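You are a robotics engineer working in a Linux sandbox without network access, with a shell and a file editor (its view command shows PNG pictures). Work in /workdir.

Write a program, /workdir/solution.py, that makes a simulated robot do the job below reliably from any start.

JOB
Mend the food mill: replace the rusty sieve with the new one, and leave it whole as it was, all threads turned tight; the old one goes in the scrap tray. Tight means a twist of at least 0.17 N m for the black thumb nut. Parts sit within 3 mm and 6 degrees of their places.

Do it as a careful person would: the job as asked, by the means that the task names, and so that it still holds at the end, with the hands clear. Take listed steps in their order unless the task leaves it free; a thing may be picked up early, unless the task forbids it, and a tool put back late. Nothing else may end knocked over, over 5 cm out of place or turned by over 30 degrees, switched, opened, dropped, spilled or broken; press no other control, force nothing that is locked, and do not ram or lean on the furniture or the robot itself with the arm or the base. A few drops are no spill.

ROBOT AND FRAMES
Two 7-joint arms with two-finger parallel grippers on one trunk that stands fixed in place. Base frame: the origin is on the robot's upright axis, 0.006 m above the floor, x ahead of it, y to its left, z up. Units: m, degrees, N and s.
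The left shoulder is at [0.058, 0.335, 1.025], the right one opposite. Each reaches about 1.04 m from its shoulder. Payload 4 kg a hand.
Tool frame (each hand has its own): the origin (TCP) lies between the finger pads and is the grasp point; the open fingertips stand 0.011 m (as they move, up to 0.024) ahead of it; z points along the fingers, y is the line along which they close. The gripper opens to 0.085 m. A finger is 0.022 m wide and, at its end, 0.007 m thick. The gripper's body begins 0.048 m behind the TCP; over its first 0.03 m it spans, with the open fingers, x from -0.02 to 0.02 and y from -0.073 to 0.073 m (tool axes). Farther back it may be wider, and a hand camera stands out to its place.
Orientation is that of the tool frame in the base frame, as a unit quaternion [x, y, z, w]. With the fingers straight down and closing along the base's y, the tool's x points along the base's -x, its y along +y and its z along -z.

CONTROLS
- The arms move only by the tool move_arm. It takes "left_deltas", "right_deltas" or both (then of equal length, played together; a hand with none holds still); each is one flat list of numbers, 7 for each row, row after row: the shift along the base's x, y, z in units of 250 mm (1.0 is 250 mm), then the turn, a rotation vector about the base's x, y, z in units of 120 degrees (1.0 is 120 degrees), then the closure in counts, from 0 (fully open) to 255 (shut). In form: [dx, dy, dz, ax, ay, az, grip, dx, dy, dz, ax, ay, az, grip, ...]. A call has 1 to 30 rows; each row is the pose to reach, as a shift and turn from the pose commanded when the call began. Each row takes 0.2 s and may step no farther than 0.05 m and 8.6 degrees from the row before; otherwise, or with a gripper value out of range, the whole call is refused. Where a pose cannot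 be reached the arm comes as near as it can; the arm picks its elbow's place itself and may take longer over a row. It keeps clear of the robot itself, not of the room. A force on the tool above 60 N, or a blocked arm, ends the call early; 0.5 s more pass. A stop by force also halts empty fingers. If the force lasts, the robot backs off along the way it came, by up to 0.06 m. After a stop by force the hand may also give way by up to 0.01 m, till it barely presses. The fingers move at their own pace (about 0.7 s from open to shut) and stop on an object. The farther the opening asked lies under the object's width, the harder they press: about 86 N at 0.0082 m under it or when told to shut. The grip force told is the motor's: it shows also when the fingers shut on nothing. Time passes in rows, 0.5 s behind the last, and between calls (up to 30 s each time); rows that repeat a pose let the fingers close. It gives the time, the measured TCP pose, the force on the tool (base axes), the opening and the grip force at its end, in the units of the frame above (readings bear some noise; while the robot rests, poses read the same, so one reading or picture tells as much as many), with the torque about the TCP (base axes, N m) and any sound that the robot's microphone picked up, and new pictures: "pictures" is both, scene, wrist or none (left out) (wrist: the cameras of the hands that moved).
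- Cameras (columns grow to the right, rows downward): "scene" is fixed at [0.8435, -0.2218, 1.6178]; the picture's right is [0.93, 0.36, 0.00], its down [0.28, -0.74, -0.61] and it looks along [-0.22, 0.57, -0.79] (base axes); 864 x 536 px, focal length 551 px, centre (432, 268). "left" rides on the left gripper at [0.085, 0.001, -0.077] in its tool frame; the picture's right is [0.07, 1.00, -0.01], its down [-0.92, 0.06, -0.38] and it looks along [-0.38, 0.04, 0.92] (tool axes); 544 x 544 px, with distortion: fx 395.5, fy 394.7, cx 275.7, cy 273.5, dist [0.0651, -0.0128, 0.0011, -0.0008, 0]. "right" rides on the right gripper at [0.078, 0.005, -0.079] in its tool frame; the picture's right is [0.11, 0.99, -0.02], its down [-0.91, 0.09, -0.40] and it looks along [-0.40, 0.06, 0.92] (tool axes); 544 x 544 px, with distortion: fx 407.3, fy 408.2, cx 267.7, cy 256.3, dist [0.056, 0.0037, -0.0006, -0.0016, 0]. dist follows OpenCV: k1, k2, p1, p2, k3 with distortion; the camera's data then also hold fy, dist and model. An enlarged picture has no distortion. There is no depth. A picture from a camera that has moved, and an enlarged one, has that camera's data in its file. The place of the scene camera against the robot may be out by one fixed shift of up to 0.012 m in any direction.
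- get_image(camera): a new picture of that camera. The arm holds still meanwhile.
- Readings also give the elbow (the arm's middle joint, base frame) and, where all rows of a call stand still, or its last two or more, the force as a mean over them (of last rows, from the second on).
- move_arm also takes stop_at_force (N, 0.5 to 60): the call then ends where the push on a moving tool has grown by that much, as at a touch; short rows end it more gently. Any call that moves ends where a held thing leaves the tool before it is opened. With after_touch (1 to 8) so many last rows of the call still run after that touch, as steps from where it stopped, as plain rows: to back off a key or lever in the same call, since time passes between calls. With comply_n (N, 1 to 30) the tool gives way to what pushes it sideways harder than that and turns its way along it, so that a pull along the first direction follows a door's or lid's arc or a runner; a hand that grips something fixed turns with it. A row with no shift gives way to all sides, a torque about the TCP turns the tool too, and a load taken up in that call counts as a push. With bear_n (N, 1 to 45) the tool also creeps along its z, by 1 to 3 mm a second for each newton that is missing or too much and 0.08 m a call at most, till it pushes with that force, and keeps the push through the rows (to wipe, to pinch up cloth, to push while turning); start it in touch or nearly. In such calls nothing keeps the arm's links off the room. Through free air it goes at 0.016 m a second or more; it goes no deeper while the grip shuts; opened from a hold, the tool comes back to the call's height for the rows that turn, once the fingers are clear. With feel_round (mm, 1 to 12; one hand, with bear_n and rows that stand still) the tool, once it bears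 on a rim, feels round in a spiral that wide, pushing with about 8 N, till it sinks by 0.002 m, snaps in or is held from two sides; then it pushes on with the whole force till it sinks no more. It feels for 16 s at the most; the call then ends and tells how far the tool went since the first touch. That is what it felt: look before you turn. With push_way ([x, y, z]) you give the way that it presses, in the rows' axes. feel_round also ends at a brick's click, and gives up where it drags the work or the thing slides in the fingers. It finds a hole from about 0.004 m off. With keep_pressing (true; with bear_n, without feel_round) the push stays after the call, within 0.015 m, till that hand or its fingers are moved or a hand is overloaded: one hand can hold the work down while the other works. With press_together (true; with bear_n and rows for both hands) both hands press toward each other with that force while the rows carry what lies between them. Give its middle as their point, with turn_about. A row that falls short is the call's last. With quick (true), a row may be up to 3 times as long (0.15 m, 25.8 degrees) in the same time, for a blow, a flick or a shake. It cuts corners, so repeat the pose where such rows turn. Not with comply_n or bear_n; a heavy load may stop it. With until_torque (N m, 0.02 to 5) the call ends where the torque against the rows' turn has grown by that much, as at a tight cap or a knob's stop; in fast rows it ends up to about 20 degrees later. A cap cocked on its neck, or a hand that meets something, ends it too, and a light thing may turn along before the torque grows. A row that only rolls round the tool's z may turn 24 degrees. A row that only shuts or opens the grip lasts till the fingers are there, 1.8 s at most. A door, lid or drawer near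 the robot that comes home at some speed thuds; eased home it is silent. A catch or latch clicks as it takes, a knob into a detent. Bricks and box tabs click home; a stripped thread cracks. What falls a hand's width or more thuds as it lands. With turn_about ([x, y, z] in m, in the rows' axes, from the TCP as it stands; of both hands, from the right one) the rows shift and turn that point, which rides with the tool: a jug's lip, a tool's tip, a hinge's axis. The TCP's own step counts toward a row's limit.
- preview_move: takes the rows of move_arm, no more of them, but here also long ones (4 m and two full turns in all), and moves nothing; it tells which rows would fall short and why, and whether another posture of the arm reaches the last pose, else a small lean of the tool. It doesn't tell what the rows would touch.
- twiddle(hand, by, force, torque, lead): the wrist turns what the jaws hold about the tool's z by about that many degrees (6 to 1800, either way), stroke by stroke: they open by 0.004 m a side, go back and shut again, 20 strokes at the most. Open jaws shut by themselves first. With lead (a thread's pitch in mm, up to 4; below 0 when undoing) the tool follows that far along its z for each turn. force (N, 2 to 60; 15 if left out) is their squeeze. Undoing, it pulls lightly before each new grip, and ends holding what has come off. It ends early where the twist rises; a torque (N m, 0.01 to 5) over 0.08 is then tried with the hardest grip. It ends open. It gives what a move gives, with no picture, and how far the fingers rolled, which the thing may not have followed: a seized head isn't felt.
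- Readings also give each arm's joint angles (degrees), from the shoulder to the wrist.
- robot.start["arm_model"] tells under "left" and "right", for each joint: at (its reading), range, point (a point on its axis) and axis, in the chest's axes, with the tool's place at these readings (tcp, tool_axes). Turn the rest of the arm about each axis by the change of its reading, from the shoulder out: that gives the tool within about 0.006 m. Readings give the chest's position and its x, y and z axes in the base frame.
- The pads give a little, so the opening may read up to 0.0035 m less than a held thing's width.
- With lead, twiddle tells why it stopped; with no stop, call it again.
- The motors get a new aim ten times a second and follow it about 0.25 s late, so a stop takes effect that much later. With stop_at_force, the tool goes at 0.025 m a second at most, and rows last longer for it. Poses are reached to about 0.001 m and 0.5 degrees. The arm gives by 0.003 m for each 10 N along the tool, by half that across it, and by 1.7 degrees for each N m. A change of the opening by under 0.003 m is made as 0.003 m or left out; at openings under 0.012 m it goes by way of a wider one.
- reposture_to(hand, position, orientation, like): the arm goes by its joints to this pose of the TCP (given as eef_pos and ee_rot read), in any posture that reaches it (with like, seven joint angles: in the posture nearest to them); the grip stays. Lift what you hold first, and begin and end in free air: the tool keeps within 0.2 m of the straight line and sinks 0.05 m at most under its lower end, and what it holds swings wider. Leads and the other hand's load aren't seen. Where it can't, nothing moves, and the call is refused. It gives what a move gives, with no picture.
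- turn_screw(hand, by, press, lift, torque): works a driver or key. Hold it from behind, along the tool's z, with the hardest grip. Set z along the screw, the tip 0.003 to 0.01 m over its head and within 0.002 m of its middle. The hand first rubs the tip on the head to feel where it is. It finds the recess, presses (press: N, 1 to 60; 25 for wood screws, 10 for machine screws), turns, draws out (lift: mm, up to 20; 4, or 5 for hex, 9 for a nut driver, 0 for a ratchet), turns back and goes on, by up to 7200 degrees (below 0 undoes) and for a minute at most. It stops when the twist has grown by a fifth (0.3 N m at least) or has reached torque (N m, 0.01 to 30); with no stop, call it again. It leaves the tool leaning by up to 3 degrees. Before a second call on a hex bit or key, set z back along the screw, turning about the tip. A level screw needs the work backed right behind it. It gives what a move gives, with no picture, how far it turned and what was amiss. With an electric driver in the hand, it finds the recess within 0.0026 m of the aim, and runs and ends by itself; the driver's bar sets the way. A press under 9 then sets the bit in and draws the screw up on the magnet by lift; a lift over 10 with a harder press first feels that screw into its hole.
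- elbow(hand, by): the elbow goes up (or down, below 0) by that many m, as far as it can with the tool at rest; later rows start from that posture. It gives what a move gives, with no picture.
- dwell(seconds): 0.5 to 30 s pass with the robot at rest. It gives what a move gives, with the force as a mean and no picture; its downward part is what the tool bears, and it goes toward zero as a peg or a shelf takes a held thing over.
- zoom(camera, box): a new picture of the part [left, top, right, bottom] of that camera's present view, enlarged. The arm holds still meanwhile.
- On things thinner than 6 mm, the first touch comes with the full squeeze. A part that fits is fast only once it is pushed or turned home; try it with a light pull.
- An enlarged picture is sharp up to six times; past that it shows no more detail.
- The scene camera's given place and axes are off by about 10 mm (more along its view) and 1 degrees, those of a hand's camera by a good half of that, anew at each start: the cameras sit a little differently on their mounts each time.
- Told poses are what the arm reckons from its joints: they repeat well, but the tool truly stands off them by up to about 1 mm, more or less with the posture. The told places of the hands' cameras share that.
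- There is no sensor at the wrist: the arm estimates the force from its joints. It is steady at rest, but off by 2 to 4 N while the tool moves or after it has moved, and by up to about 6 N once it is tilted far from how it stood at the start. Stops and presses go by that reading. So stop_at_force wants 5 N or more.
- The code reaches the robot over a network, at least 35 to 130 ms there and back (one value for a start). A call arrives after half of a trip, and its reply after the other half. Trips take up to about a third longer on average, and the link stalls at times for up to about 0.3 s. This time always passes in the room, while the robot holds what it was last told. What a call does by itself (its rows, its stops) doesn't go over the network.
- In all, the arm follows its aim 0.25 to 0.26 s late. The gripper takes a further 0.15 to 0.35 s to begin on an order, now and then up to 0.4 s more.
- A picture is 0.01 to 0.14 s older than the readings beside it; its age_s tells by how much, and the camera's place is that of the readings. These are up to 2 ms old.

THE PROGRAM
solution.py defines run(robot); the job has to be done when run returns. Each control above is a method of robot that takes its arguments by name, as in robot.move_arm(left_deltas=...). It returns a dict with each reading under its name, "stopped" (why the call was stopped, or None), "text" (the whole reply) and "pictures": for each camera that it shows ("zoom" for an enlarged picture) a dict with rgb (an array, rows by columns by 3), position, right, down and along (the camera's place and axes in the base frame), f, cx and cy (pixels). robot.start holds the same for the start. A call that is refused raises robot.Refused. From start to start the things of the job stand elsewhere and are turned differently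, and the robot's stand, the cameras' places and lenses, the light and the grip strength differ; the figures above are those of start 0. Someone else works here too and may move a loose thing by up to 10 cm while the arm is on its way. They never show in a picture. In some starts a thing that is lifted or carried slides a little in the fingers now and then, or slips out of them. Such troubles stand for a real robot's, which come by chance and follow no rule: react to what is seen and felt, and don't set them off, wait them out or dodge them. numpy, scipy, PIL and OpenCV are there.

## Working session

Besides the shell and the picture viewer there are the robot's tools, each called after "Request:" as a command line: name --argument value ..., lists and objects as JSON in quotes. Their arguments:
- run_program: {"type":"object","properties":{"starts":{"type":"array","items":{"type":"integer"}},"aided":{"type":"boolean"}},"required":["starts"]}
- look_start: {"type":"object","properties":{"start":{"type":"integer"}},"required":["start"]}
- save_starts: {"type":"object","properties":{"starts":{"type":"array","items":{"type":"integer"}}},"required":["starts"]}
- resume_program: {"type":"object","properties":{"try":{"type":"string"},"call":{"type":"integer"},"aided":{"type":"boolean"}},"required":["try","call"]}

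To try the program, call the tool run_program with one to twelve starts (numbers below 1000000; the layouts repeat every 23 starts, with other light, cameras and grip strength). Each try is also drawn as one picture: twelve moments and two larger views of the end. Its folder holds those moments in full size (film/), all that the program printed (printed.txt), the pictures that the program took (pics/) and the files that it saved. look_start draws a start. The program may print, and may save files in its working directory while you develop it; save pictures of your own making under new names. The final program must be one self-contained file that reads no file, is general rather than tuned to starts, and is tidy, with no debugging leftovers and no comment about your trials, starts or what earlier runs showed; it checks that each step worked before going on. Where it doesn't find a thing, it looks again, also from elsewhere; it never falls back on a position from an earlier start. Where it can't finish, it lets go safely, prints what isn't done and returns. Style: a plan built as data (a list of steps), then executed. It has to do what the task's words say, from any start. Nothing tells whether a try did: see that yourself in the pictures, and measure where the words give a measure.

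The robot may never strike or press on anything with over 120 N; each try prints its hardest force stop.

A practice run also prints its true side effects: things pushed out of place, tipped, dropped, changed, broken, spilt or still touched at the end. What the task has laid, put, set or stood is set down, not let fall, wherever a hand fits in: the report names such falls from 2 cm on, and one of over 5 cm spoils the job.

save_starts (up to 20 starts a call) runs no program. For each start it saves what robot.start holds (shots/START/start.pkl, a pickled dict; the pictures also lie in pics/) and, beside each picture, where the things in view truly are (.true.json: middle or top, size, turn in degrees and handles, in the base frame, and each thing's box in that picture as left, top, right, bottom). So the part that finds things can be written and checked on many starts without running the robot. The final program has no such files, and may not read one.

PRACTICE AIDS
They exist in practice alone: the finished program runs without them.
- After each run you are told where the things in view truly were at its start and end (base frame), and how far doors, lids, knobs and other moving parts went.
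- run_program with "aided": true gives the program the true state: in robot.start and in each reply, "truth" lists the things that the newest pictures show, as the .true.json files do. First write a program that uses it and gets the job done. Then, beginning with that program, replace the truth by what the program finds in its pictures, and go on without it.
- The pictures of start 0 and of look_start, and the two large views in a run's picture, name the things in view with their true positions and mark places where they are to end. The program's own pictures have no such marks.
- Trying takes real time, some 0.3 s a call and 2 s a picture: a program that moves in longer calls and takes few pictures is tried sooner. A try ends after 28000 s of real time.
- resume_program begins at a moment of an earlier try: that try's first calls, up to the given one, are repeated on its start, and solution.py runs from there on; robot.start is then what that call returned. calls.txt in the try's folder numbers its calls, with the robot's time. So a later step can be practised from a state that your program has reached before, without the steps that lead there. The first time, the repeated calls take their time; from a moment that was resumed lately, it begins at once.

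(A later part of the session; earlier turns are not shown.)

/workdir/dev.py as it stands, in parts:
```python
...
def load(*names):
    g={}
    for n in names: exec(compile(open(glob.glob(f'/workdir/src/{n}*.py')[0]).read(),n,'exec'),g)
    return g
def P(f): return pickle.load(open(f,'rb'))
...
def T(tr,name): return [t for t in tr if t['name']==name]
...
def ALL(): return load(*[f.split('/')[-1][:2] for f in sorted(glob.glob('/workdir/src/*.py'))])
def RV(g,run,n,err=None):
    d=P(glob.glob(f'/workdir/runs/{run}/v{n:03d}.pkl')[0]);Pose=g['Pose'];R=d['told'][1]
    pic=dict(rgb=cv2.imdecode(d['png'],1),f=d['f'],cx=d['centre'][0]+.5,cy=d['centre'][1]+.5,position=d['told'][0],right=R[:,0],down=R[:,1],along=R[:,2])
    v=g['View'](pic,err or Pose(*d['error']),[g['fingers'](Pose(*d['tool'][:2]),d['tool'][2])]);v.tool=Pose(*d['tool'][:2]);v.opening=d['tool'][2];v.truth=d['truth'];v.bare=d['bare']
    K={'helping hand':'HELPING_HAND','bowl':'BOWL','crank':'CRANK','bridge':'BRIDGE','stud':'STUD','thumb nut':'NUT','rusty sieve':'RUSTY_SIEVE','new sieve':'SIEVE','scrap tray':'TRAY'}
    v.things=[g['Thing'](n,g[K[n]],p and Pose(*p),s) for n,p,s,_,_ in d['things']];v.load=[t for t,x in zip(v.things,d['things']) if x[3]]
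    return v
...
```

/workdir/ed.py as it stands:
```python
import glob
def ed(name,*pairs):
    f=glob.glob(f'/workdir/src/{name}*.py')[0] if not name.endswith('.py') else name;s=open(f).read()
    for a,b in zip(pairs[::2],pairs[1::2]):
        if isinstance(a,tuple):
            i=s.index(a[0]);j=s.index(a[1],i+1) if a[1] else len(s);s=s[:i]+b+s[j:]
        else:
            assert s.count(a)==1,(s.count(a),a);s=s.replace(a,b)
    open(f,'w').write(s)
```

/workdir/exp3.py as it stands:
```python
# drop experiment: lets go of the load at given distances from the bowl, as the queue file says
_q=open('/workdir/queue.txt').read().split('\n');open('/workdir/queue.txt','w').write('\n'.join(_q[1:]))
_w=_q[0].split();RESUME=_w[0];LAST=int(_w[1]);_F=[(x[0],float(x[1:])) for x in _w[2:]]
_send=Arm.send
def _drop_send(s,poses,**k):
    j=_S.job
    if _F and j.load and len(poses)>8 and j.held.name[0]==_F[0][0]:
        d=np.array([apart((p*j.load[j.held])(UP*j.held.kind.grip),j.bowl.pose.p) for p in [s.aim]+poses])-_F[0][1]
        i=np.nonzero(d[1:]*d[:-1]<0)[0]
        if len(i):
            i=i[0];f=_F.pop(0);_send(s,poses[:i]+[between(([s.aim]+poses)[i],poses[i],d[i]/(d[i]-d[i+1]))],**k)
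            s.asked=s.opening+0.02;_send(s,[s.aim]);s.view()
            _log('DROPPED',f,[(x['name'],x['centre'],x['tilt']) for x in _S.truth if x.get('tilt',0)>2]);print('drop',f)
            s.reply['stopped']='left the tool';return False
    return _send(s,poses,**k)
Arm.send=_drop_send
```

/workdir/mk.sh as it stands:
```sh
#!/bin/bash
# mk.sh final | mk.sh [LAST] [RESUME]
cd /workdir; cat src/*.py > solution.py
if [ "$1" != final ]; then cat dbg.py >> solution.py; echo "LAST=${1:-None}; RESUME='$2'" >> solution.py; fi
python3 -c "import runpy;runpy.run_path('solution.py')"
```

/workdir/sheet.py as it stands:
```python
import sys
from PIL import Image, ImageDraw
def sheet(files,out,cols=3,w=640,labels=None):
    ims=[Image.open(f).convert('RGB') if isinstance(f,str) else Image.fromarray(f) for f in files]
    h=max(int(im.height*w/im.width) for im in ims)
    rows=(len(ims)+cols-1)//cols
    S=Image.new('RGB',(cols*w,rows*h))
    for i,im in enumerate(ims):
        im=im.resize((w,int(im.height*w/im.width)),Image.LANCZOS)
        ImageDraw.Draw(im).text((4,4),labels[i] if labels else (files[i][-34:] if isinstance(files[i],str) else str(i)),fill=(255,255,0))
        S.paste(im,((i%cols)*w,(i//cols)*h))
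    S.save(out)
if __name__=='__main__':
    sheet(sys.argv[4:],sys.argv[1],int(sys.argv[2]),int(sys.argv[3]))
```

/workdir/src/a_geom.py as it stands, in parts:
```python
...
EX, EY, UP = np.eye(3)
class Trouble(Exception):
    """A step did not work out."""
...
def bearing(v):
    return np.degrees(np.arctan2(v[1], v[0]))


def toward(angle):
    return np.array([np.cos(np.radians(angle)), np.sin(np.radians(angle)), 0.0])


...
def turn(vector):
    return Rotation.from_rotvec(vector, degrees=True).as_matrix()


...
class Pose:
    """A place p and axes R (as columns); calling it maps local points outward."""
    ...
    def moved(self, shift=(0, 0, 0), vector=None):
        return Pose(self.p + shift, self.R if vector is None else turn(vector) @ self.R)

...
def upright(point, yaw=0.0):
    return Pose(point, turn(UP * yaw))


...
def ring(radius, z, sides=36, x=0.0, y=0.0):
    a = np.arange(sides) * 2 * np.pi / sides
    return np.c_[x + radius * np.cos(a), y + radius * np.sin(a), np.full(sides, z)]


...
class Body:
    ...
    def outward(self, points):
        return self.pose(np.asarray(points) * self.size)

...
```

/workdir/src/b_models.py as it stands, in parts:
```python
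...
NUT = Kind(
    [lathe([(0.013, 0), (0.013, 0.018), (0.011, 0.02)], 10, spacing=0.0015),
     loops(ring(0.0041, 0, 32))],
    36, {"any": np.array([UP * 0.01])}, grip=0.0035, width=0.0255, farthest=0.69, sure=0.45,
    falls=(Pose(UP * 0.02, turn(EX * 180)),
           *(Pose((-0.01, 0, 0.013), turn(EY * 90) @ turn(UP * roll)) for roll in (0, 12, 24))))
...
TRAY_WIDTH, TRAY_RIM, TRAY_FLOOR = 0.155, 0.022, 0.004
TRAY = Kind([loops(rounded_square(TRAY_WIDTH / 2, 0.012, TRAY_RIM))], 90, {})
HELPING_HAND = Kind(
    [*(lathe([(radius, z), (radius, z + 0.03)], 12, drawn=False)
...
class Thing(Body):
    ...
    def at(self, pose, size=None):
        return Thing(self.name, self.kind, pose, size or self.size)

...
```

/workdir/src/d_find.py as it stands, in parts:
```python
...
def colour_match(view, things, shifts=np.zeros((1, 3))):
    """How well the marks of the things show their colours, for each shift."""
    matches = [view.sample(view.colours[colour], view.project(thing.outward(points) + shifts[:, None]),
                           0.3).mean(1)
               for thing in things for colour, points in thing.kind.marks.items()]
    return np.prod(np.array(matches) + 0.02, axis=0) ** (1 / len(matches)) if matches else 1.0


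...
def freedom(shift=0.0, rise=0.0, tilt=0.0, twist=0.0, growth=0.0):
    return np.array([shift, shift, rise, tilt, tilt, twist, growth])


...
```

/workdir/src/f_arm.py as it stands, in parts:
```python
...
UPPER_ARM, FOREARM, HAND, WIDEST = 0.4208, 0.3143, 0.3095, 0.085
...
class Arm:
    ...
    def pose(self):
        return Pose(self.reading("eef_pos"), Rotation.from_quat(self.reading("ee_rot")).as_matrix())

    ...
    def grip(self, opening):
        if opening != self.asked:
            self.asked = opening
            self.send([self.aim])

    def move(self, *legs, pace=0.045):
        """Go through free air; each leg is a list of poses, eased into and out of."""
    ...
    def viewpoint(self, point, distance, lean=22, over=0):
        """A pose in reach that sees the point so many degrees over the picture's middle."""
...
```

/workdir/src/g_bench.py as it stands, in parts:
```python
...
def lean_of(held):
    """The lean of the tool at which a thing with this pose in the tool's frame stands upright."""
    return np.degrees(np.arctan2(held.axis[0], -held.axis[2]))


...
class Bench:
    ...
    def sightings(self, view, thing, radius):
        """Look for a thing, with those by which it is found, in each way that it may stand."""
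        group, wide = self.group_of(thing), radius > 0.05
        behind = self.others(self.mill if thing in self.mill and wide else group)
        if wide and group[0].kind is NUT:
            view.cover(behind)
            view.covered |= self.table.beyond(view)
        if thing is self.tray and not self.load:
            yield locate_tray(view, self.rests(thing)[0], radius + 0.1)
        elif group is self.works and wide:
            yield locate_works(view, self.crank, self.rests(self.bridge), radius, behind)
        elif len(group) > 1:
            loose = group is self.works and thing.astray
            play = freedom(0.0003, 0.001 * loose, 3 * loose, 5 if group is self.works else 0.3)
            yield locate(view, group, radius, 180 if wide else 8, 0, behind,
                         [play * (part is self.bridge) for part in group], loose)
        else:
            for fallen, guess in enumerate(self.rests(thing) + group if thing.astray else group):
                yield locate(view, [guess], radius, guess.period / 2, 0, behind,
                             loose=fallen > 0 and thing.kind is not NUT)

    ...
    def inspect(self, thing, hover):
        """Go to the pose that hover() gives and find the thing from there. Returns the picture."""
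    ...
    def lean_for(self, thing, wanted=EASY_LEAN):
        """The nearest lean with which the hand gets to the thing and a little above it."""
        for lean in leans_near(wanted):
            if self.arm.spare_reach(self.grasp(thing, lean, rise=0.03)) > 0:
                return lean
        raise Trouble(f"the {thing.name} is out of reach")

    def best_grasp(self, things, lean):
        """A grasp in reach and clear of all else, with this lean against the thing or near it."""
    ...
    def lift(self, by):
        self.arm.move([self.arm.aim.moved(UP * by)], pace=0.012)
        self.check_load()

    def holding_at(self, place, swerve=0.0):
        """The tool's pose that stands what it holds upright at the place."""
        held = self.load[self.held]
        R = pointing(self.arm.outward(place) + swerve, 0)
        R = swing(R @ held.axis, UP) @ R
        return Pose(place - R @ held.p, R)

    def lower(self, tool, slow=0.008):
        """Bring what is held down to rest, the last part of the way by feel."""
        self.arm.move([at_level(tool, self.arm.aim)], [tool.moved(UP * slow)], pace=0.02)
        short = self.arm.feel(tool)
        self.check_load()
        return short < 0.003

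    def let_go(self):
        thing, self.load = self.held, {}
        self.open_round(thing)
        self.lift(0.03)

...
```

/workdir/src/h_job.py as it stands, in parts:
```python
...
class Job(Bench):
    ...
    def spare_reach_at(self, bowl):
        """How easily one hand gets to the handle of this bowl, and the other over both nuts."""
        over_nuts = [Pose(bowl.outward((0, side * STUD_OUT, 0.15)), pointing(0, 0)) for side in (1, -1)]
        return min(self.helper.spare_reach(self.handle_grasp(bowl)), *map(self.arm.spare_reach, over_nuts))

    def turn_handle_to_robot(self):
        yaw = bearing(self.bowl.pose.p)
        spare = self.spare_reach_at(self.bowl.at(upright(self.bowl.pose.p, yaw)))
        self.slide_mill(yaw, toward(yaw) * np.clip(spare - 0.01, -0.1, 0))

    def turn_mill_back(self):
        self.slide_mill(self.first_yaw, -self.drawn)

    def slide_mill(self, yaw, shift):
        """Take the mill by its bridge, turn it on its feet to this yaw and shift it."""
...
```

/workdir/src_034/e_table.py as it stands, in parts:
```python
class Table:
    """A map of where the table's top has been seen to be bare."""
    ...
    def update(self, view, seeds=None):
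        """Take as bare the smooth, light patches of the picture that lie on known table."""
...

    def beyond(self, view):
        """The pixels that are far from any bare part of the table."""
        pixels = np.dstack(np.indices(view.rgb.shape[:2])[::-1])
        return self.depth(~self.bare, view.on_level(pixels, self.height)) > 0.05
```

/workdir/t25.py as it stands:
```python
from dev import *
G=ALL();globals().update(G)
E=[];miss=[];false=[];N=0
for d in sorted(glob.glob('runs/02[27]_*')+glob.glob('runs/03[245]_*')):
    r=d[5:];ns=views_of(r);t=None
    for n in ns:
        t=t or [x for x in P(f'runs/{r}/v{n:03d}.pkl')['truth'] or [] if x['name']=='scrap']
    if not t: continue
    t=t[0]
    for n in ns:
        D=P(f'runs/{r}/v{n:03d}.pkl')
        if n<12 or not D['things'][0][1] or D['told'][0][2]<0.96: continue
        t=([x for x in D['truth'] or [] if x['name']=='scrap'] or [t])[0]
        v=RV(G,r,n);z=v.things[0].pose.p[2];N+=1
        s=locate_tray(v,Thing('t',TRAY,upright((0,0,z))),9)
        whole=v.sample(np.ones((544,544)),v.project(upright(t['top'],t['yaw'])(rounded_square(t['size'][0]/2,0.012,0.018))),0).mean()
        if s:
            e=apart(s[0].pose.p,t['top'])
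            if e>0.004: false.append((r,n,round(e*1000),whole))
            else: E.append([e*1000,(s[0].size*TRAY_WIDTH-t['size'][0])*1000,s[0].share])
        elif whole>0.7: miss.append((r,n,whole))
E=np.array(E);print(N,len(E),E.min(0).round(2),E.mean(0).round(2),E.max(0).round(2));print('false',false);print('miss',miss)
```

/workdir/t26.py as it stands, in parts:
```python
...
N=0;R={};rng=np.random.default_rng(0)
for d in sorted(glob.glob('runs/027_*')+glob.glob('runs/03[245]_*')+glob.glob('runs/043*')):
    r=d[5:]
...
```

View /workdir/v/a.jpg

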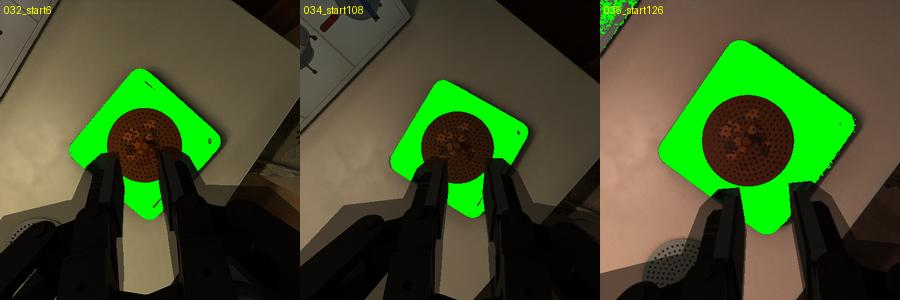

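```bash
cd /workdir && python3 - <<'E'
from ed import ed
ed('c_','(greener, 0.1, 0.26)','(greener, 0.14, 0.3)')
ed('d_','freedom(0.001, twist=1, growth=0.01), spans=(2, 2))','freedom(0.002, twist=2, growth=0.02))','0.9 * max(sides)','0.88 * max(sides)')
ed('g_','''                tool = self.best_grasp(things, lean)
                if np''','''                if thing.pose.tilt > 60 and thing.kind is not NUT:
                    break
                tool = self.best_grasp(things, lean)
                if np''')
ed('h_',('    def scrap_old_sieve','        needed ='),'''    def rust_in_tray(self):
        """Find the scrap tray, and tell whether the rusty sieve lies in its middle."""
        self.arm.grip(WIDEST)
        view = self.inspect(self.tray, lambda: self.arm.viewpoint(self.tray.pose.p, 0.32, over=6))
        return colour_match(view, [self.old.at(self.tray.pose.moved(UP * TRAY_FLOOR))]) > 0.6

    def scrap_old_sieve(self):
        def place(rise=0.0):
            return self.tray.pose(UP * (TRAY_FLOOR + rise))

        def tool(rise=0.0):
            """Where the tray is far, the sieve is tipped and set down on its near edge."""
            tilt = max(0, self.lean_for(self.old.at(upright(place())), 0) - lean_of(self.load[self.old]))
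            middle = place(rise + 0.052 * np.sin(np.radians(tilt)))
            tipped = Pose(middle, turn(toward(self.arm.outward(middle) - 90) * tilt))
            return tipped * self.holding_at(middle).moved(-middle)

        if not self.load and self.rust_in_tray():
            return
''',('''
        def tool(rise=0.0):
            """Where the tray is far, the sieve is tipped and set down on its near edge."""
            tilt = max(0, self.lean_for(self.old.at(upright(place())), 0) - lean_of(self.load[self.old]))
            middle = place(rise + 0.052 * np.sin(np.radians(tilt)))
            tipped = Pose(middle, turn(toward(self.arm.outward(middle) - 90) * tilt))
            return tipped * self.holding_at(middle).moved(-middle)

        self.inspect(self.tray''','    def fit_new_sieve'),'''        self.inspect(self.tray, lambda: tool(0.06).moved(-0.03 * toward(self.arm.outward(place()))))
        self.lower(tool())
        self.let_go()
        self.old.astray = not self.rust_in_tray()
        if self.old.astray:
            raise Trouble("the rusty sieve does not lie in the scrap tray")

''','''        self.arm.move([self.arm.aim.moved(UP * 0.03)], pace=0.012)
''','''        if self.arm.aim.p[2] < self.table.height + 0.18:
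            self.lift(0.03)
''','''            self.lift(0.03)
            self.overlook''','''            self.overlook''')
E
python3 t25.py | sed 's/np.float64//g' | cut -c1-400;  python3 - <<'E'
from dev import *
G=ALL();globals().update(G)
for d in sorted(glob.glob('runs/03[245]_*')):
    r=d[5:];L=open(d+'/log.txt').read()
    if ' STEP 9 ' not in L: continue
    n=int([l for l in L.split('\n') if ' STEP 9 ' in l][0].split()[0]);v=RV(G,r,n);t=T(v.truth,'scrap')[0];old=[x for x in v.things if x.name=='rusty sieve'][0]
    print('%.2f'%colour_match(v,[old.at(upright(t['top']))]),end=' ')
E
```

```text
653 116 [0.06 0.74 0.72] [1.27 5.61 0.9 ] [3.85 9.48 0.99]
false [('022_start2', 13, 5, (1.0)), ('027_start17', 282, 14, (0.5)), ('027_start17', 303, 5, (0.5)), ('027_start17', 324, 6, (0.5)), ('027_start17', 330, 12, (0.5)), ('027_start17', 345, 7, (0.5)), ('035_start129', 28, 5, (0.75)), ('035_start134', 172, 4, (0.5))]
miss [('032_start6', 181, (1.0)), ('032_start6', 182, (1.0)), ('034_start108', 200, (1.0)), ('034_start108', 201, (1.0))]
1.01 1.02 0.98 1.02 0.89 0.97 0.91 0.88 1.02 0.98 1.00 1.02 0.97 0.99 0.85 1.01 1.01 0.89 0.89 0.99 <stdin>:7: DeprecationWarning: Conversion of an array with ndim > 0 to a scalar is deprecated, and will error in future. Ensure you extract a single element from your array before performing this operation. (Deprecated NumPy 1.25.)
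```

```bash
cd /workdir && python3 - <<'E'
from ed import ed
ed('g_','if thing is self.tray and not self.load:','if thing is self.tray and (wide or not self.load):')
ed('b_','TRAY_RIM))], 90, {})','''TRAY_RIM))], 90,
            {"green": ring(0.06, TRAY_FLOOR, 12)})''')
ed('h_','TRAY_FLOOR))]) > 0.6','TRAY_FLOOR))]) > 0.7')
from dev import *
G=ALL();globals().update(G)
for d in sorted(glob.glob('runs/03[245]_*')+glob.glob('runs/027_*')):
    s=P(d+'/state3.pkl');cells,bare,h=s['table'];lab,n=ndimage.label(bare);big=lab==np.bincount(lab[lab>0]).argmax()
    H=ConvexHull(cells[big][:,:2]);b=s['things'][0];p=Pose(*b[1])
    print(d[14:],'%.0f'%(-1000*(H.equations@np.r_[p.p[:2],1]).max()),end='; ')
E
```

```text
Traceback (most recent call last):
  File "<stdin>", line 9, in <module>
  File "/workdir/dev.py", line 8, in P
    def P(f): return pickle.load(open(f,'rb'))
                                 ~~~~^^^^^^^^
FileNotFoundError: [Errno 2] No such file or directory: 'runs/027_start1/state3.pkl'
```

```bash
cd /workdir && grep -n "wide or not self.load" src/g_bench.py && grep -n "> 0.7$" src/h_job.py; python3 - <<'E'
from dev import *
G=ALL();globals().update(G)
for d in sorted(glob.glob('runs/03[245]_*')):
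    s=P(d+'/state3.pkl');cells,bare,h=s['table'];lab,n=ndimage.label(bare);big=lab==np.bincount(lab[lab>0]).argmax()
    H=ConvexHull(cells[big][:,:2]);b=s['things'][0];p=Pose(*b[1])
    print(d[14:],'%.0f'%(-1000*(H.equations@np.r_[p.p[:2],1]).max()),end='; ')
E
```

```text
80:        if thing is self.tray and (wide or not self.load):
307:        return colour_match(view, [self.old.at(self.tray.pose.moved(UP * TRAY_FLOOR))]) > 0.7
0 219; 1 186; 17 227; 18 146; 3 203; 6 205; 102 138; 104 166; 107 146; 108 199; 109 191; 3 198; 117 117; 119 166; 122 260; 123 145; 124 241; 126 246; 128 147; 129 229; 130 147; 134 275; 135 229; 136 159; 
```

```bash
cd /workdir && python3 - <<'E'
from ed import ed
ed('e_','''    def beyond''','''    def inland(self, point):
        """How far the point lies from the table's edge."""
        return -(ConvexHull(self.cells[self.bare][:, :2]).equations @ (*point[:2], 1)).max()

    def beyond''')
ed('h_',('    def turn_handle_to_robot','    def turn_mill_back'),'''    def turn_handle_to_robot(self):
        """The mill is also drawn into reach, as far as its feet stay well on the table."""
        place = self.bowl.pose.p
        spare = self.spare_reach_at(self.bowl.at(upright(place, bearing(place))))
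        away = max(np.clip(spare - 0.01, -0.1, 0), min(0.125 - self.table.inland(place), 0.03))
        self.slide_mill(bearing(place), toward(bearing(place)) * away)

''')
from dev import *
G=ALL();globals().update(G)
for d in sorted(glob.glob('runs/03[245]_*')):
    s=P(d+'/state1.pkl');t=Table(np.zeros(3));t.cells,t.bare,h=s['table'];p=Pose(*s['things'][0][1])
    print(d[14:],'%.0f'%(1000*t.inland(p.p)),t.bare.sum(),end='; ')
E
```

```text
0 207 17580; 1 184 18709; 17 197 15629; 18 136 13708; 3 197 17904; 6 205 16037; 102 139 16858; 104 166 15744; 107 136 16906; 108 199 17018; 109 188 15183; 3 197 17904; 117 104 13198; 119 166 17320; 122 260 18103; 123 144 15089; 124 228 14281; 126 240 14238; 128 148 14846; 129 178 15187; 130 143 17866; 134 266 15651; 135 184 13094; 136 160 16895; 
```

```bash
cd /workdir && python3 - <<'E'
from ed import ed
ed('e_','''        return -(ConvexHull(self.cells[self.bare][:, :2]).equations @ (*point[:2], 1)).max()
''','''        top = np.vstack([self.cells[self.bare], point + ring(0.1, 0)])
        return -(ConvexHull(top[:, :2]).equations @ (*point[:2], 1)).max()
''','How far the point lies from the table\'s edge','How far from the table\'s edge the mill stands at this point')
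E
./mk.sh None; cat exp3.py >> solution.py; cat > queue.txt <<'E'
035_start128/state10.pkl 19 c0.17 c0.03 t0.15 t0.125
E
```

```text
(no output)
```

Request:
resume_program --try "035_start128" --call 193 --aided true

```text
start 128: the program ran to its end; ended at 561 s after 77 calls; force stops 0; side effects: fm bowl hangs over the edge; picture: runs/045_start128/film.png
truly, at the start (base frame, m): food mill bowl middle [0.494, 0.579, 0.772], turned -29.0 degrees; new sieve middle [0.822, 0.449, 0.736], turned 137.0 degrees; mill paddle middle [0.542, 0.553, 0.786], turned -29.0 degrees; blue mill bridge middle [0.542, 0.553, 0.805], turned -29.0 degrees; black thumb nut middle [0.494, 0.465, 0.821], turned -132.0 degrees; black thumb nut middle [0.589, 0.64, 0.821], turned 148.0 degrees; mill crank middle [0.567, 0.539, 0.832], turned -29.0 degrees; rusty sieve middle [0.542, 0.553, 0.755], turned -29.0 degrees; scrap top [0.746, 0.274, 0.729], turned -126.0 degrees; tablecloth clip middle [0.666, -0.098, 0.747], turned 43.0 degrees
truly, at the end (base frame, m): food mill bowl middle [0.503, 0.512, 0.772], turned 46.0 degrees; new sieve middle [0.542, 0.553, 0.756], turned 153.0 degrees; mill paddle middle [0.544, 0.555, 0.788], turned 24.0 degrees; blue mill bridge middle [0.545, 0.556, 0.807], turned 42.0 degrees; black thumb nut middle [0.611, 0.742, 0.734], turned 18.0 degrees; black thumb nut middle [0.492, 0.772, 0.734], turned -44.0 degrees; mill crank middle [0.571, 0.568, 0.832], turned 24.0 degrees; rusty sieve middle [0.745, 0.273, 0.74], turned 15.0 degrees; scrap top [0.746, 0.274, 0.729], turned -126.0 degrees
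drop ('c', 0.17)
Trouble: left the tool
drop ('c', 0.03)
Trouble: left the tool
Trouble: the bridge does not go down over the studs
Trouble: the bridge does not go down over the studs
Trouble: the bridge does not go down over the studs
Trouble: the bridge does not go down over the studs
Not done: put back the crank, bridge and paddle; turn the crank clear of the studs; hold the mill by its handle again; screw the second thumb nut tight; screw the first thumb nut tight; let go of the handle again; turn the mill back as it stood; turn the crank back as it stood; stand clear
```

```bash
cd /workdir && ls && cat runs/045_start128/log.txt | head -150
```

```text
cal.pkl
dbg.py
dev.py
dims.py
ed.py
exp.py
exp2.py
exp3.py
lay.py
lib0.py
mk.sh
pics
pk.py
queue.txt
runs
rv.py
sheet.py
shots
show.py
sm.py
solution.py
src
src_027
src_034
src_old
start0
t1.py
t10.py
t11.py
t12.py
t13.py
t14.py
t15.py
t16.py
t17.py
t18.py
t19.py
t2.py
t20.py
t21.py
t22.py
t23.py
t24.py
t25.py
t26.py
t3.py
t4.py
t5.py
t6.py
t7.py
t8.py
t9.py
tl.py
v
193 431 STEP 10 put back the crank, bridge and paddle real 0
194 432     _drop_send 1 l p(513.8 542.8 859.0) e(-0.4 -0.2 -0.2) r0.2 F[1, 1, -1] Tz-0.02 w33.2 g0 j[-28, 28, -4, 115, 7, 15, -6]
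195 435     _drop_send 10 l p(538.0 906.4 880.9) e(0.2 -1.5 0.3) r0.3 F[0, 2, -2] Tz-0.08 w33.2 g0 j[-52, 55, -3, 53, 3, 52, -1]
196 435   view
196 435   seen crank (541.1 912.2 703.9) yaw 69.9 tilt 0.3 size 0.948 share 0.85 err(0.4 -0.4 1.0) true yaw 70.0 tilt 0
196 435   seen bridge (541.5 912.5 703.4) yaw 69.8 tilt 0.4 size 0.948 share 0.74 err(0.8 0.1 2.0) true yaw 70.0 tilt 0
197 437     _drop_send 3 l p(538.3 907.0 844.5) e(0.1 -0.8 -0.1) r0.3 F[1, 2, 1] Tz-0.02 w33.2 g0 j[-52, 57, -2, 56, 2, 47, -1]
198 440     _drop_send 9 l p(538.8 907.4 820.7) e(0.6 -0.4 0.1) r0.3 F[-1, 2, 0] Tz-0.09 w33.2 g0 j[-52, 59, -2, 56, 2, 45, -1]
199 441     _drop_send 1 l p(538.8 907.3 820.7) e(0.6 -0.5 0.1) r0.3 F[-1, 2, 0] Tz-0.09 w22.8 g96 j[-52, 59, -2, 56, 2, 45, -1]
199 441   held crank (-4.1 -0.9 26.4) [ 0.346  0.007 -0.938]
199 441   held bridge (-10.0 -0.8 43.5) [ 0.344  0.007 -0.939]
200 445     _drop_send 14 l p(548.5 717.5 908.6) e(0.8 -1.6 0.6) r0.2 F[0, 3, -1] Tz-0.15 w22.8 g95 j[-43, 37, -7, 85, 5, 38, -1]
201 446     _drop_send 1 l p(548.1 718.0 908.4) e(0.4 -1.1 0.4) r0.2 F[-1, 1, -1] Tz-0.09 w43.2 g0 j[-43, 37, -7, 85, 5, 38, -1]
202 446   view
202 446 DROPPED ('c', 0.17) [('blue mill bridge', [0.558, 0.687, 0.783], 4)]
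202 446 TROUBLE left the tool
203 448     _drop_send 1 l p(548.1 718.0 908.4) e(0.4 -1.1 0.4) r0.2 F[-1, 1, -1] Tz-0.08 w46.4 g0 j[-43, 37, -7, 85, 5, 38, -1]
203 448 STEP 10 put back the crank, bridge and paddle real 18
204 449     _drop_send 1 l p(548.1 718.0 908.4) e(0.4 -1.1 0.4) r0.2 F[-1, 1, -1] Tz-0.08 w34.4 g0 j[-43, 37, -7, 85, 5, 38, -1]
205 450     _drop_send 1 l p(548.0 718.2 908.1) e(0.3 -0.9 0.1) r0.2 F[-1, 1, -1] Tz-0.08 w85.2 g0 j[-43, 37, -7, 85, 5, 38, -1]
206 453     _drop_send 5 l p(535.3 720.5 1058.2) e(0.7 -0.9 -0.2) r0.2 F[0, 2, -2] Tz-0.10 w85.2 g0 j[-44, 27, -6, 73, 3, 58, -1]
207 453   view
207 453   seen crank (557.5 687.2 702.8) yaw 27.7 tilt 0.1 size 0.948 share 0.69 err(0.8 -0.4 -0.3) true yaw 28.0 tilt 0
207 453   seen bridge (552.3 685.2 703.1) yaw 40.8 tilt 4.5 size 0.948 share 0.87 err(1.2 -0.5 1.4) true yaw 41.0 tilt 0
208 457     _drop_send 1 l p(535.3 720.5 1058.3) e(0.7 -0.9 -0.1) r0.2 F[0, 2, -2] Tz-0.10 w33.6 g0 j[-44, 27, -6, 73, 3, 58, -1]
209 459     _drop_send 6 l p(553.7 683.8 878.7) e(0.5 -0.4 -0.8) r0.3 F[0, 2, 0] Tz-0.07 w33.6 g0 j[-40, 37, -6, 91, 8, 32, -6]
210 459   view
210 459   seen crank (558.3 685.7 703.2) yaw 27.4 tilt 1.0 size 0.948 share 0.81 err(0.8 -0.4 0.1) true yaw 28.0 tilt 0
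210 459   seen bridge (553.8 685.8 703.0) yaw 40.5 tilt 3.3 size 0.948 share 0.76 err(1.2 -0.9 1.5) true yaw 41.0 tilt 0
211 460     _drop_send 2 l p(553.0 684.0 843.4) e(-0.2 -0.3 -0.4) r0.4 F[-1, 2, 0] Tz-0.03 w33.6 g0 j[-39, 40, -5, 93, 8, 27, -6]
212 463     _drop_send 9 l p(553.6 684.2 818.7) e(0.4 -0.1 -1.1) r0.4 F[-1, 2, 0] Tz-0.08 w33.6 g0 j[-39, 42, -5, 94, 8, 24, -7]
213 464     _drop_send 1 l p(553.7 684.2 818.9) e(0.5 -0.1 -0.9) r0.4 F[-1, 2, 1] Tz-0.08 w22.4 g96 j[-39, 42, -5, 94, 8, 24, -7]
213 464   held crank (-4.0 -0.1 25.3) [ 0.35  -0.019 -0.937]
213 464   held bridge (-10.2 0.2 42.1) [ 0.397  0.016 -0.918]
214 468     _drop_send 11 l p(554.2 574.4 909.4) e(0.3 -0.2 -1.1) r0.2 F[0, 2, -2] Tz-0.10 w22.4 g96 j[-22, 27, 2, 103, 10, 27, -24]
215 469     _drop_send 1 l p(554.3 574.5 909.6) e(0.4 -0.1 -0.9) r0.2 F[-1, 1, -1] Tz-0.02 w43.2 g1 j[-22, 27, 2, 103, 10, 27, -24]
216 469   view
216 469 DROPPED ('c', 0.03) [('mill paddle', [0.545, 0.559, 0.794], 13), ('blue mill bridge', [0.548, 0.563, 0.812], 13), ('mill crank', [0.574, 0.582, 0.833], 13)]
216 469 TROUBLE left the tool
217 470     _drop_send 1 l p(554.3 574.5 909.5) e(0.4 -0.1 -1.0) r0.2 F[-1, 1, -1] Tz-0.01 w46.0 g0 j[-22, 27, 2, 103, 10, 27, -24]
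217 470 STEP 10 put back the crank, bridge and paddle real 41
218 471     _drop_send 1 l p(554.3 574.4 909.5) e(0.4 -0.2 -1.0) r0.2 F[-1, 1, -1] Tz-0.01 w34.0 g0 j[-22, 27, 2, 103, 10, 27, -24]
219 473     _drop_send 1 l p(554.3 574.5 909.5) e(0.4 -0.1 -1.0) r0.2 F[-1, 1, -1] Tz-0.02 w84.8 g0 j[-22, 27, 2, 103, 10, 27, -24]
220 474     _drop_send 5 l p(547.6 580.9 1058.4) e(-0.4 -0.8 -0.0) r0.3 F[0, 2, 0] Tz-0.27 w84.8 g0 j[-33, 18, -7, 87, 2, 53, -1]
221 474   view
221 474   seen crank (538.7 547.7 730.5) yaw 30.6 tilt 12.5 size 0.948 share 0.83 err(1.3 -0.6 -3.6) true yaw 30.0 tilt 13
221 474   seen bridge (538.2 547.5 731.1) yaw 45.0 tilt 12.9 size 0.948 share 0.92 err(0.6 -0.8 -2.4) true yaw 45.0 tilt 13
222 479     _drop_send 1 l p(548.0 580.8 1058.0) e(-0.0 -0.9 -0.4) r0.3 F[0, 2, 0] Tz-0.26 w34.0 g0 j[-33, 18, -7, 87, 3, 53, -1]
223 480     _drop_send 6 l p(549.9 564.3 904.0) e(0.0 -0.7 -1.2) r0.1 F[-2, 1, 0] Tz0.00 w34.4 g0 j[-24, 36, 0, 84, 3, 56, -34]
224 480   view
224 480   seen crank (539.6 546.1 733.9) yaw 31.2 tilt 12.8 size 0.948 share 0.59 err(0.4 -0.4 -0.2) true yaw 30.0 tilt 13
224 480   seen bridge (537.4 546.4 733.8) yaw 45.8 tilt 13.5 size 0.948 share 0.52 err(0.3 -1.3 0.2) true yaw 45.0 tilt 13
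225 482     _drop_send 2 l p(550.0 564.2 872.5) e(0.7 -0.7 -0.1) r0.1 F[0, 0, 0] Tz-0.07 w34.4 g0 j[-23, 38, 2, 86, 2, 52, -40]
226 485     _drop_send 9 l p(549.7 564.0 848.2) e(0.4 -0.9 -0.4) r0.2 F[1, 1, 0] Tz-0.01 w34.4 g0 j[-23, 40, 2, 87, 2, 49, -40]
227 486     _drop_send 1 l p(549.7 563.9 848.3) e(0.4 -1.0 -0.3) r0.2 F[1, 1, 1] Tz-0.03 w22.4 g95 j[-23, 40, 2, 87, 2, 49, -40]
227 486   held crank (-2.7 -0.8 26.0) [ 0.307  0.001 -0.952]
227 486   held bridge (-8.1 -0.6 43.0) [ 0.315  0.034 -0.948]
228 488     _drop_send 4 l p(556.6 565.9 916.2) e(-0.0 -0.2 -0.2) r0.1 F[0, 2, -4] Tz-0.07 w22.4 g95 j[-14, 30, 8, 95, 10, 40, -47]
229 488   view
229 488   seen crank (563.2 570.3 800.3) yaw 29.1 tilt 1.9 size 0.948 share 0.81 err(0.4 -0.4 -0.0) true yaw 29.0 tilt 1
229 488   seen bridge (561.3 570.8 799.2) yaw 43.7 tilt 0.2 size 0.948 share 0.98 err(0.2 -0.3 -0.2) true yaw 44.0 tilt 1
229 488   held crank (-2.4 -0.1 26.0) [ 0.304  0.001 -0.953]
229 488   held bridge (-7.8 0.2 43.8) [ 0.313  0.033 -0.949]
229 488   seen bowl (541.2 551.4 725.1) yaw 41.5 tilt 0.0 size 0.948 share 0.95
230 491     _drop_send 7 l p(536.5 546.9 870.5) e(-0.0 -0.0 0.4) r0.2 F[1, 2, -2] Tz-0.07 w22.4 g95 j[-12, 31, 9, 104, 11, 30, -48]
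231 493     !! move_arm stopped in row 8 (left hand): the force on the tool changed by as much as was asked; the commanded pose now lies on the row's line, as far along as the tool got
231 493     _drop_send 10 l p(537.3 546.9 857.8) e(0.0 0.0 0.0) r0.0 F[-1, 0, 0] Tz0.05 w22.4 g96 j[-12, 32, 9, 105, 11, 28, -49]
231 493 TROUBLE the bridge does not go down over the studs
232 495     _drop_send 4 l p(536.8 547.1 887.4) e(-0.5 0.2 -0.4) r0.0 F[0, 2, -4] Tz-0.05 w22.4 g96 j[-12, 29, 9, 103, 10, 33, -48]
232 495 STEP 10 put back the crank, bridge and paddle real 69
233 497     _drop_send 6 l p(554.7 563.5 917.3) e(-0.5 0.0 0.2) r0.3 F[0, 0, -4] Tz0.00 w22.4 g95 j[-14, 29, 8, 96, 9, 40, -45]
234 497   view
234 497   seen crank (561.0 567.4 801.5) yaw 26.9 tilt 1.7 size 0.948 share 0.82 err(0.2 -0.1 0.1) true yaw 27.0 tilt 1
234 497   seen bridge (559.3 567.9 800.3) yaw 41.7 tilt 0.1 size 0.948 share 0.97 err(0.3 -1.2 -0.1) true yaw 42.0 tilt 1
234 497   held crank (-2.6 0.0 25.7) [ 0.306  0.004 -0.952]
234 497   held bridge (-8.2 0.3 43.7) [ 0.314  0.032 -0.949]
234 497   seen bowl (541.1 551.3 725.1) yaw 41.5 tilt 0.0 size 0.948 share 0.91
235 499     _drop_send 7 l p(535.6 546.8 869.4) e(-0.9 -0.3 -0.7) r0.1 F[1, 2, 0] Tz-0.04 w22.4 g95 j[-12, 31, 10, 104, 10, 30, -48]
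236 501     !! move_arm stopped in row 7 (left hand): the force on the tool changed by as much as was asked; the commanded pose now lies on the row's line, as far along as the tool got
236 501     _drop_send 10 l p(536.2 547.1 857.9) e(0.0 0.0 0.0) r0.0 F[-2, 2, 1] Tz-0.05 w22.4 g95 j[-12, 32, 10, 105, 10, 28, -48]
236 501 TROUBLE the bridge does not go down over the studs
237 503     _drop_send 4 l p(535.4 547.1 887.5) e(-0.8 0.0 -0.4) r0.1 F[0, 2, -3] Tz-0.13 w22.4 g95 j[-12, 29, 10, 103, 10, 33, -47]
237 503 STEP 10 put back the crank, bridge and paddle real 82
238 509     _drop_send 24 l p(528.0 908.4 837.2) e(-0.4 -0.2 -0.9) r0.4 F[1, 1, -2] Tz0.10 w22.4 g96 j[-52, 58, -1, 54, 1, 50, 0]
239 509   view
239 509   seen crank (531.8 912.7 721.5) yaw 18.6 tilt 0.2 size 0.948 share 0.80 err(0.6 -0.5 -0.4) true yaw 19.0 tilt 1
239 509   seen bridge (530.2 913.6 720.0) yaw 34.2 tilt 1.7 size 0.948 share 0.86 err(0.3 -0.7 -0.4) true yaw 35.0 tilt 1
239 509   held crank (-2.6 0.2 25.6) [ 0.306  0.003 -0.952]
239 509   held bridge (-8.2 0.5 43.8) [ 0.313  0.032 -0.949]
240 510     _drop_send 4 l p(528.1 908.1 827.2) e(-0.2 -0.6 -0.7) r0.4 F[1, 2, -3] Tz0.06 w22.4 g96 j[-52, 58, -1, 55, 1, 49, 0]
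241 511     _drop_send 3 l p(528.2 908.6 819.1) e(-0.1 -0.1 -0.8) r0.4 F[1, 2, 0] Tz0.05 w22.4 g96 j[-52, 59, -1, 55, 1, 48, 0]
242 512     _drop_send 1 l p(528.2 908.4 820.5) e(-0.1 -0.3 0.6) r0.4 F[0, 2, 0] Tz-0.06 w34.0 g0 j[-52, 59, -1, 55, 1, 48, 0]
243 514     _drop_send 4 l p(528.7 908.2 849.8) e(0.4 -0.5 -0.1) r0.4 F[-2, 1, 0] Tz-0.11 w34.0 g0 j[-52, 57, -1, 53, 1, 52, 0]
244 515     _drop_send 2 l p(528.0 907.8 879.5) e(-0.5 -0.6 -0.5) r0.5 F[0, 2, 0] Tz-0.07 w34.0 g1 j[-51, 54, -1, 54, 1, 52, 0]
245 515   view
245 515   NOT SIGHTED crank
246 517     _drop_send 1 l p(528.0 907.9 879.7) e(-0.5 -0.5 -0.3) r0.5 F[0, 2, 0] Tz-0.06 w85.2 g0 j[-51, 54, -1, 54, 1, 52, 0]
247 519     _drop_send 6 l p(515.4 908.6 1058.2) e(-0.3 -0.0 -0.2) r0.4 F[-1, 2, -2] Tz-0.09 w85.2 g0 j[-52, 47, 0, 36, 0, 74, 1]
248 519   view
248 519   seen crank (530.7 915.4 702.3) yaw 19.1 tilt 1.2 size 0.948 share 0.74 err(0.6 0.4 -0.5) true yaw 19.0 tilt 0
248 519   seen bridge (528.3 912.5 702.3) yaw 34.4 tilt 2.6 size 0.948 share 0.87 err(0.8 -0.5 0.8) true yaw 34.0 tilt 0
249 523     _drop_send 1 l p(515.5 908.5 1057.9) e(-0.2 -0.1 -0.5) r0.4 F[-1, 2, -2] Tz-0.09 w34.0 g0 j[-52, 47, 0, 36, 0, 74, 1]
250 525     _drop_send 6 l p(527.2 908.7 878.4) e(-0.1 -0.4 -0.4) r0.2 F[-1, 1, 0] Tz-0.04 w34.0 g0 j[-51, 54, 0, 55, 0, 51, 0]
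251 525   view
251 525   seen crank (529.7 914.3 702.7) yaw 18.8 tilt 0.8 size 0.948 share 0.84 err(0.6 0.3 -0.5) true yaw 19.0 tilt 0
251 525   seen bridge (530.1 912.9 701.5) yaw 34.2 tilt 0.9 size 0.948 share 0.86 err(0.4 -1.0 0.1) true yaw 34.0 tilt 0
252 527     _drop_send 2 l p(526.9 908.9 843.7) e(-0.4 -0.1 0.4) r0.2 F[0, 1, 0] Tz-0.07 w34.0 g0 j[-51, 56, 0, 58, 0, 46, 0]
253 530     _drop_send 9 l p(526.3 908.7 818.1) e(-1.0 -0.3 -1.2) r0.1 F[0, 2, 1] Tz0.00 w34.0 g0 j[-51, 58, 0, 59, 0, 43, 0]
254 531     _drop_send 1 l p(527.4 909.0 819.3) e(0.1 0.0 -0.0) r0.2 F[0, 3, 1] Tz-0.13 w22.4 g95 j[-51, 58, 0, 59, 0, 44, 0]
254 531   held crank (-4.0 -0.2 26.2) [ 0.343  0.014 -0.939]
254 531   held bridge (-10.2 0.5 43.9) [ 0.355  0.011 -0.935]
255 536     _drop_send 21 l p(555.7 563.3 917.7) e(-0.1 0.1 -0.1) r0.2 F[-2, 2, -2] Tz-0.07 w22.4 g96 j[-8, 29, 15, 98, 8, 38, -45]
256 536   view
256 536   seen crank (559.4 568.6 801.4) yaw 25.8 tilt 0.7 size 0.948 share 0.81 err(0.1 0.0 -0.3) true yaw 26.0 tilt 1
256 536   seen bridge (560.0 567.3 800.2) yaw 40.7 tilt 0.4 size 0.948 share 0.94 err(0.6 -0.4 -0.2) true yaw 41.0 tilt 1
256 536   held crank (-4.1 -0.1 26.0) [ 0.342  0.006 -0.94 ]
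256 536   held bridge (-10.4 0.7 43.7) [ 0.354  0.003 -0.935]
256 536   seen bowl (541.1 551.2 725.1) yaw 41.6 tilt 0.0 size 0.948 share 0.95
257 539     _drop_send 7 l p(536.9 546.2 870.4) e(-0.5 -0.5 -0.2) r0.4 F[-2, 2, 0] Tz-0.14 w22.4 g96 j[-5, 32, 17, 105, 10, 29, -49]
258 541     !! move_arm stopped in row 8 (left hand): the force on the tool changed by as much as was asked; the commanded pose now lies on the row's line, as far along as the tool got
258 541     _drop_send 10 l p(537.2 546.6 858.1) e(0.0 0.0 0.0) r0.0 F[0, 1, 0] Tz0.05 w22.4 g96 j[-4, 33, 17, 106, 10, 27, -50]
258 541 TROUBLE the bridge does not go down over the studs
259 542     _drop_send 4 l p(537.0 546.5 888.5) e(-0.2 -0.1 0.4) r0.5 F[0, 3, -4] Tz0.02 w22.4 g95 j[-5, 30, 17, 104, 10, 32, -48]
259 542 STEP 10 put back the crank, bridge and paddle real 132
260 544     _drop_send 6 l p(555.8 563.2 917.1) e(-0.3 -0.1 -0.5) r0.3 F[-1, 0, -5] Tz-0.04 w22.4 g96 j[-7, 30, 16, 97, 8, 39, -46]
261 544   view
261 544   seen crank (558.6 568.9 800.9) yaw 26.7 tilt 0.6 size 0.948 share 0.88 err(-0.1 -0.4 0.1) true yaw 27.0 tilt 0
261 544   seen bridge (559.3 567.5 799.7) yaw 42.0 tilt 0.2 size 0.948 share 0.90 err(0.4 -0.2 0.3) true yaw 42.0 tilt 0
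261 544   held crank (-3.8 -0.1 25.9) [ 0.343  0.003 -0.939]
261 544   held bridge (-10.2 0.8 43.5) [ 0.355 -0.001 -0.935]
261 544   seen bowl (541.0 551.4 725.1) yaw 41.6 tilt 0.0 size 0.948 share 0.93
262 547     _drop_send 7 l p(536.6 546.2 869.6) e(-0.8 -0.5 -0.8) r0.8 F[0, 2, -1] Tz-0.02 w22.4 g96 j[-5, 32, 17, 104, 9, 30, -49]
263 549     !! move_arm stopped in row 8 (left hand): the force on the tool changed by as much as was asked; the commanded pose now lies on the row's line, as far along as the tool got
263 549     _drop_send 10 l p(538.1 546.5 858.3) e(0.0 0.0 0.0) r0.0 F[0, 1, 0] Tz0.05 w22.4 g96 j[-5, 33, 17, 105, 9, 28, -49]
263 549 TROUBLE the bridge does not go down over the studs
264 550     _drop_send 4 l p(537.1 546.7 888.4) e(-1.0 0.2 0.1) r0.1 F[1, 2, -4] Tz-0.12 w22.4 g96 j[-5, 30, 17, 103, 9, 33, -48]
265 554     !! move_arm stopped in row 14 (left hand): the force on the tool changed by as much as was asked; the commanded pose now lies on the row's line, as far along as the tool got
265 554     _drop_send 55 l p(537.6 546.5 858.6) e(0.0 0.0 0.0) r0.0 F[-1, 4, 0] Tz-0.07 w22.4 g96 j[-5, 33, 17, 105, 9, 28, -48]
266 555     _drop_send 1 l p(537.6 546.5 858.6) e(0.0 0.0 0.0) r0.0 F[-1, 4, 0] Tz-0.07 w34.0 g0 j[-4, 33, 17, 105, 9, 28, -49]
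267 557     _drop_send 4 l p(537.3 546.6 887.0) e(-0.3 0.1 -1.6) r0.1 F[0, 2, -2] Tz-0.03 w34.0 g0 j[-4, 30, 17, 103, 9, 33, -48]
268 559     _drop_send 1 l p(536.7 546.6 887.1) e(-0.9 0.1 -1.5) r0.0 F[0, 1, -1] Tz0.02 w85.2 g0 j[-4, 30, 17, 103, 9, 33, -48]
269 561     _drop_send 8 l p(524.0 554.5 1057.7) e(-0.5 -0.4 -0.7) r0.5 F[1, 2, -2] Tz-0.12 w85.2 g0 j[-30, 13, -5, 93, 1, 51, 1]
270 561   view
270 561 END real 156
```

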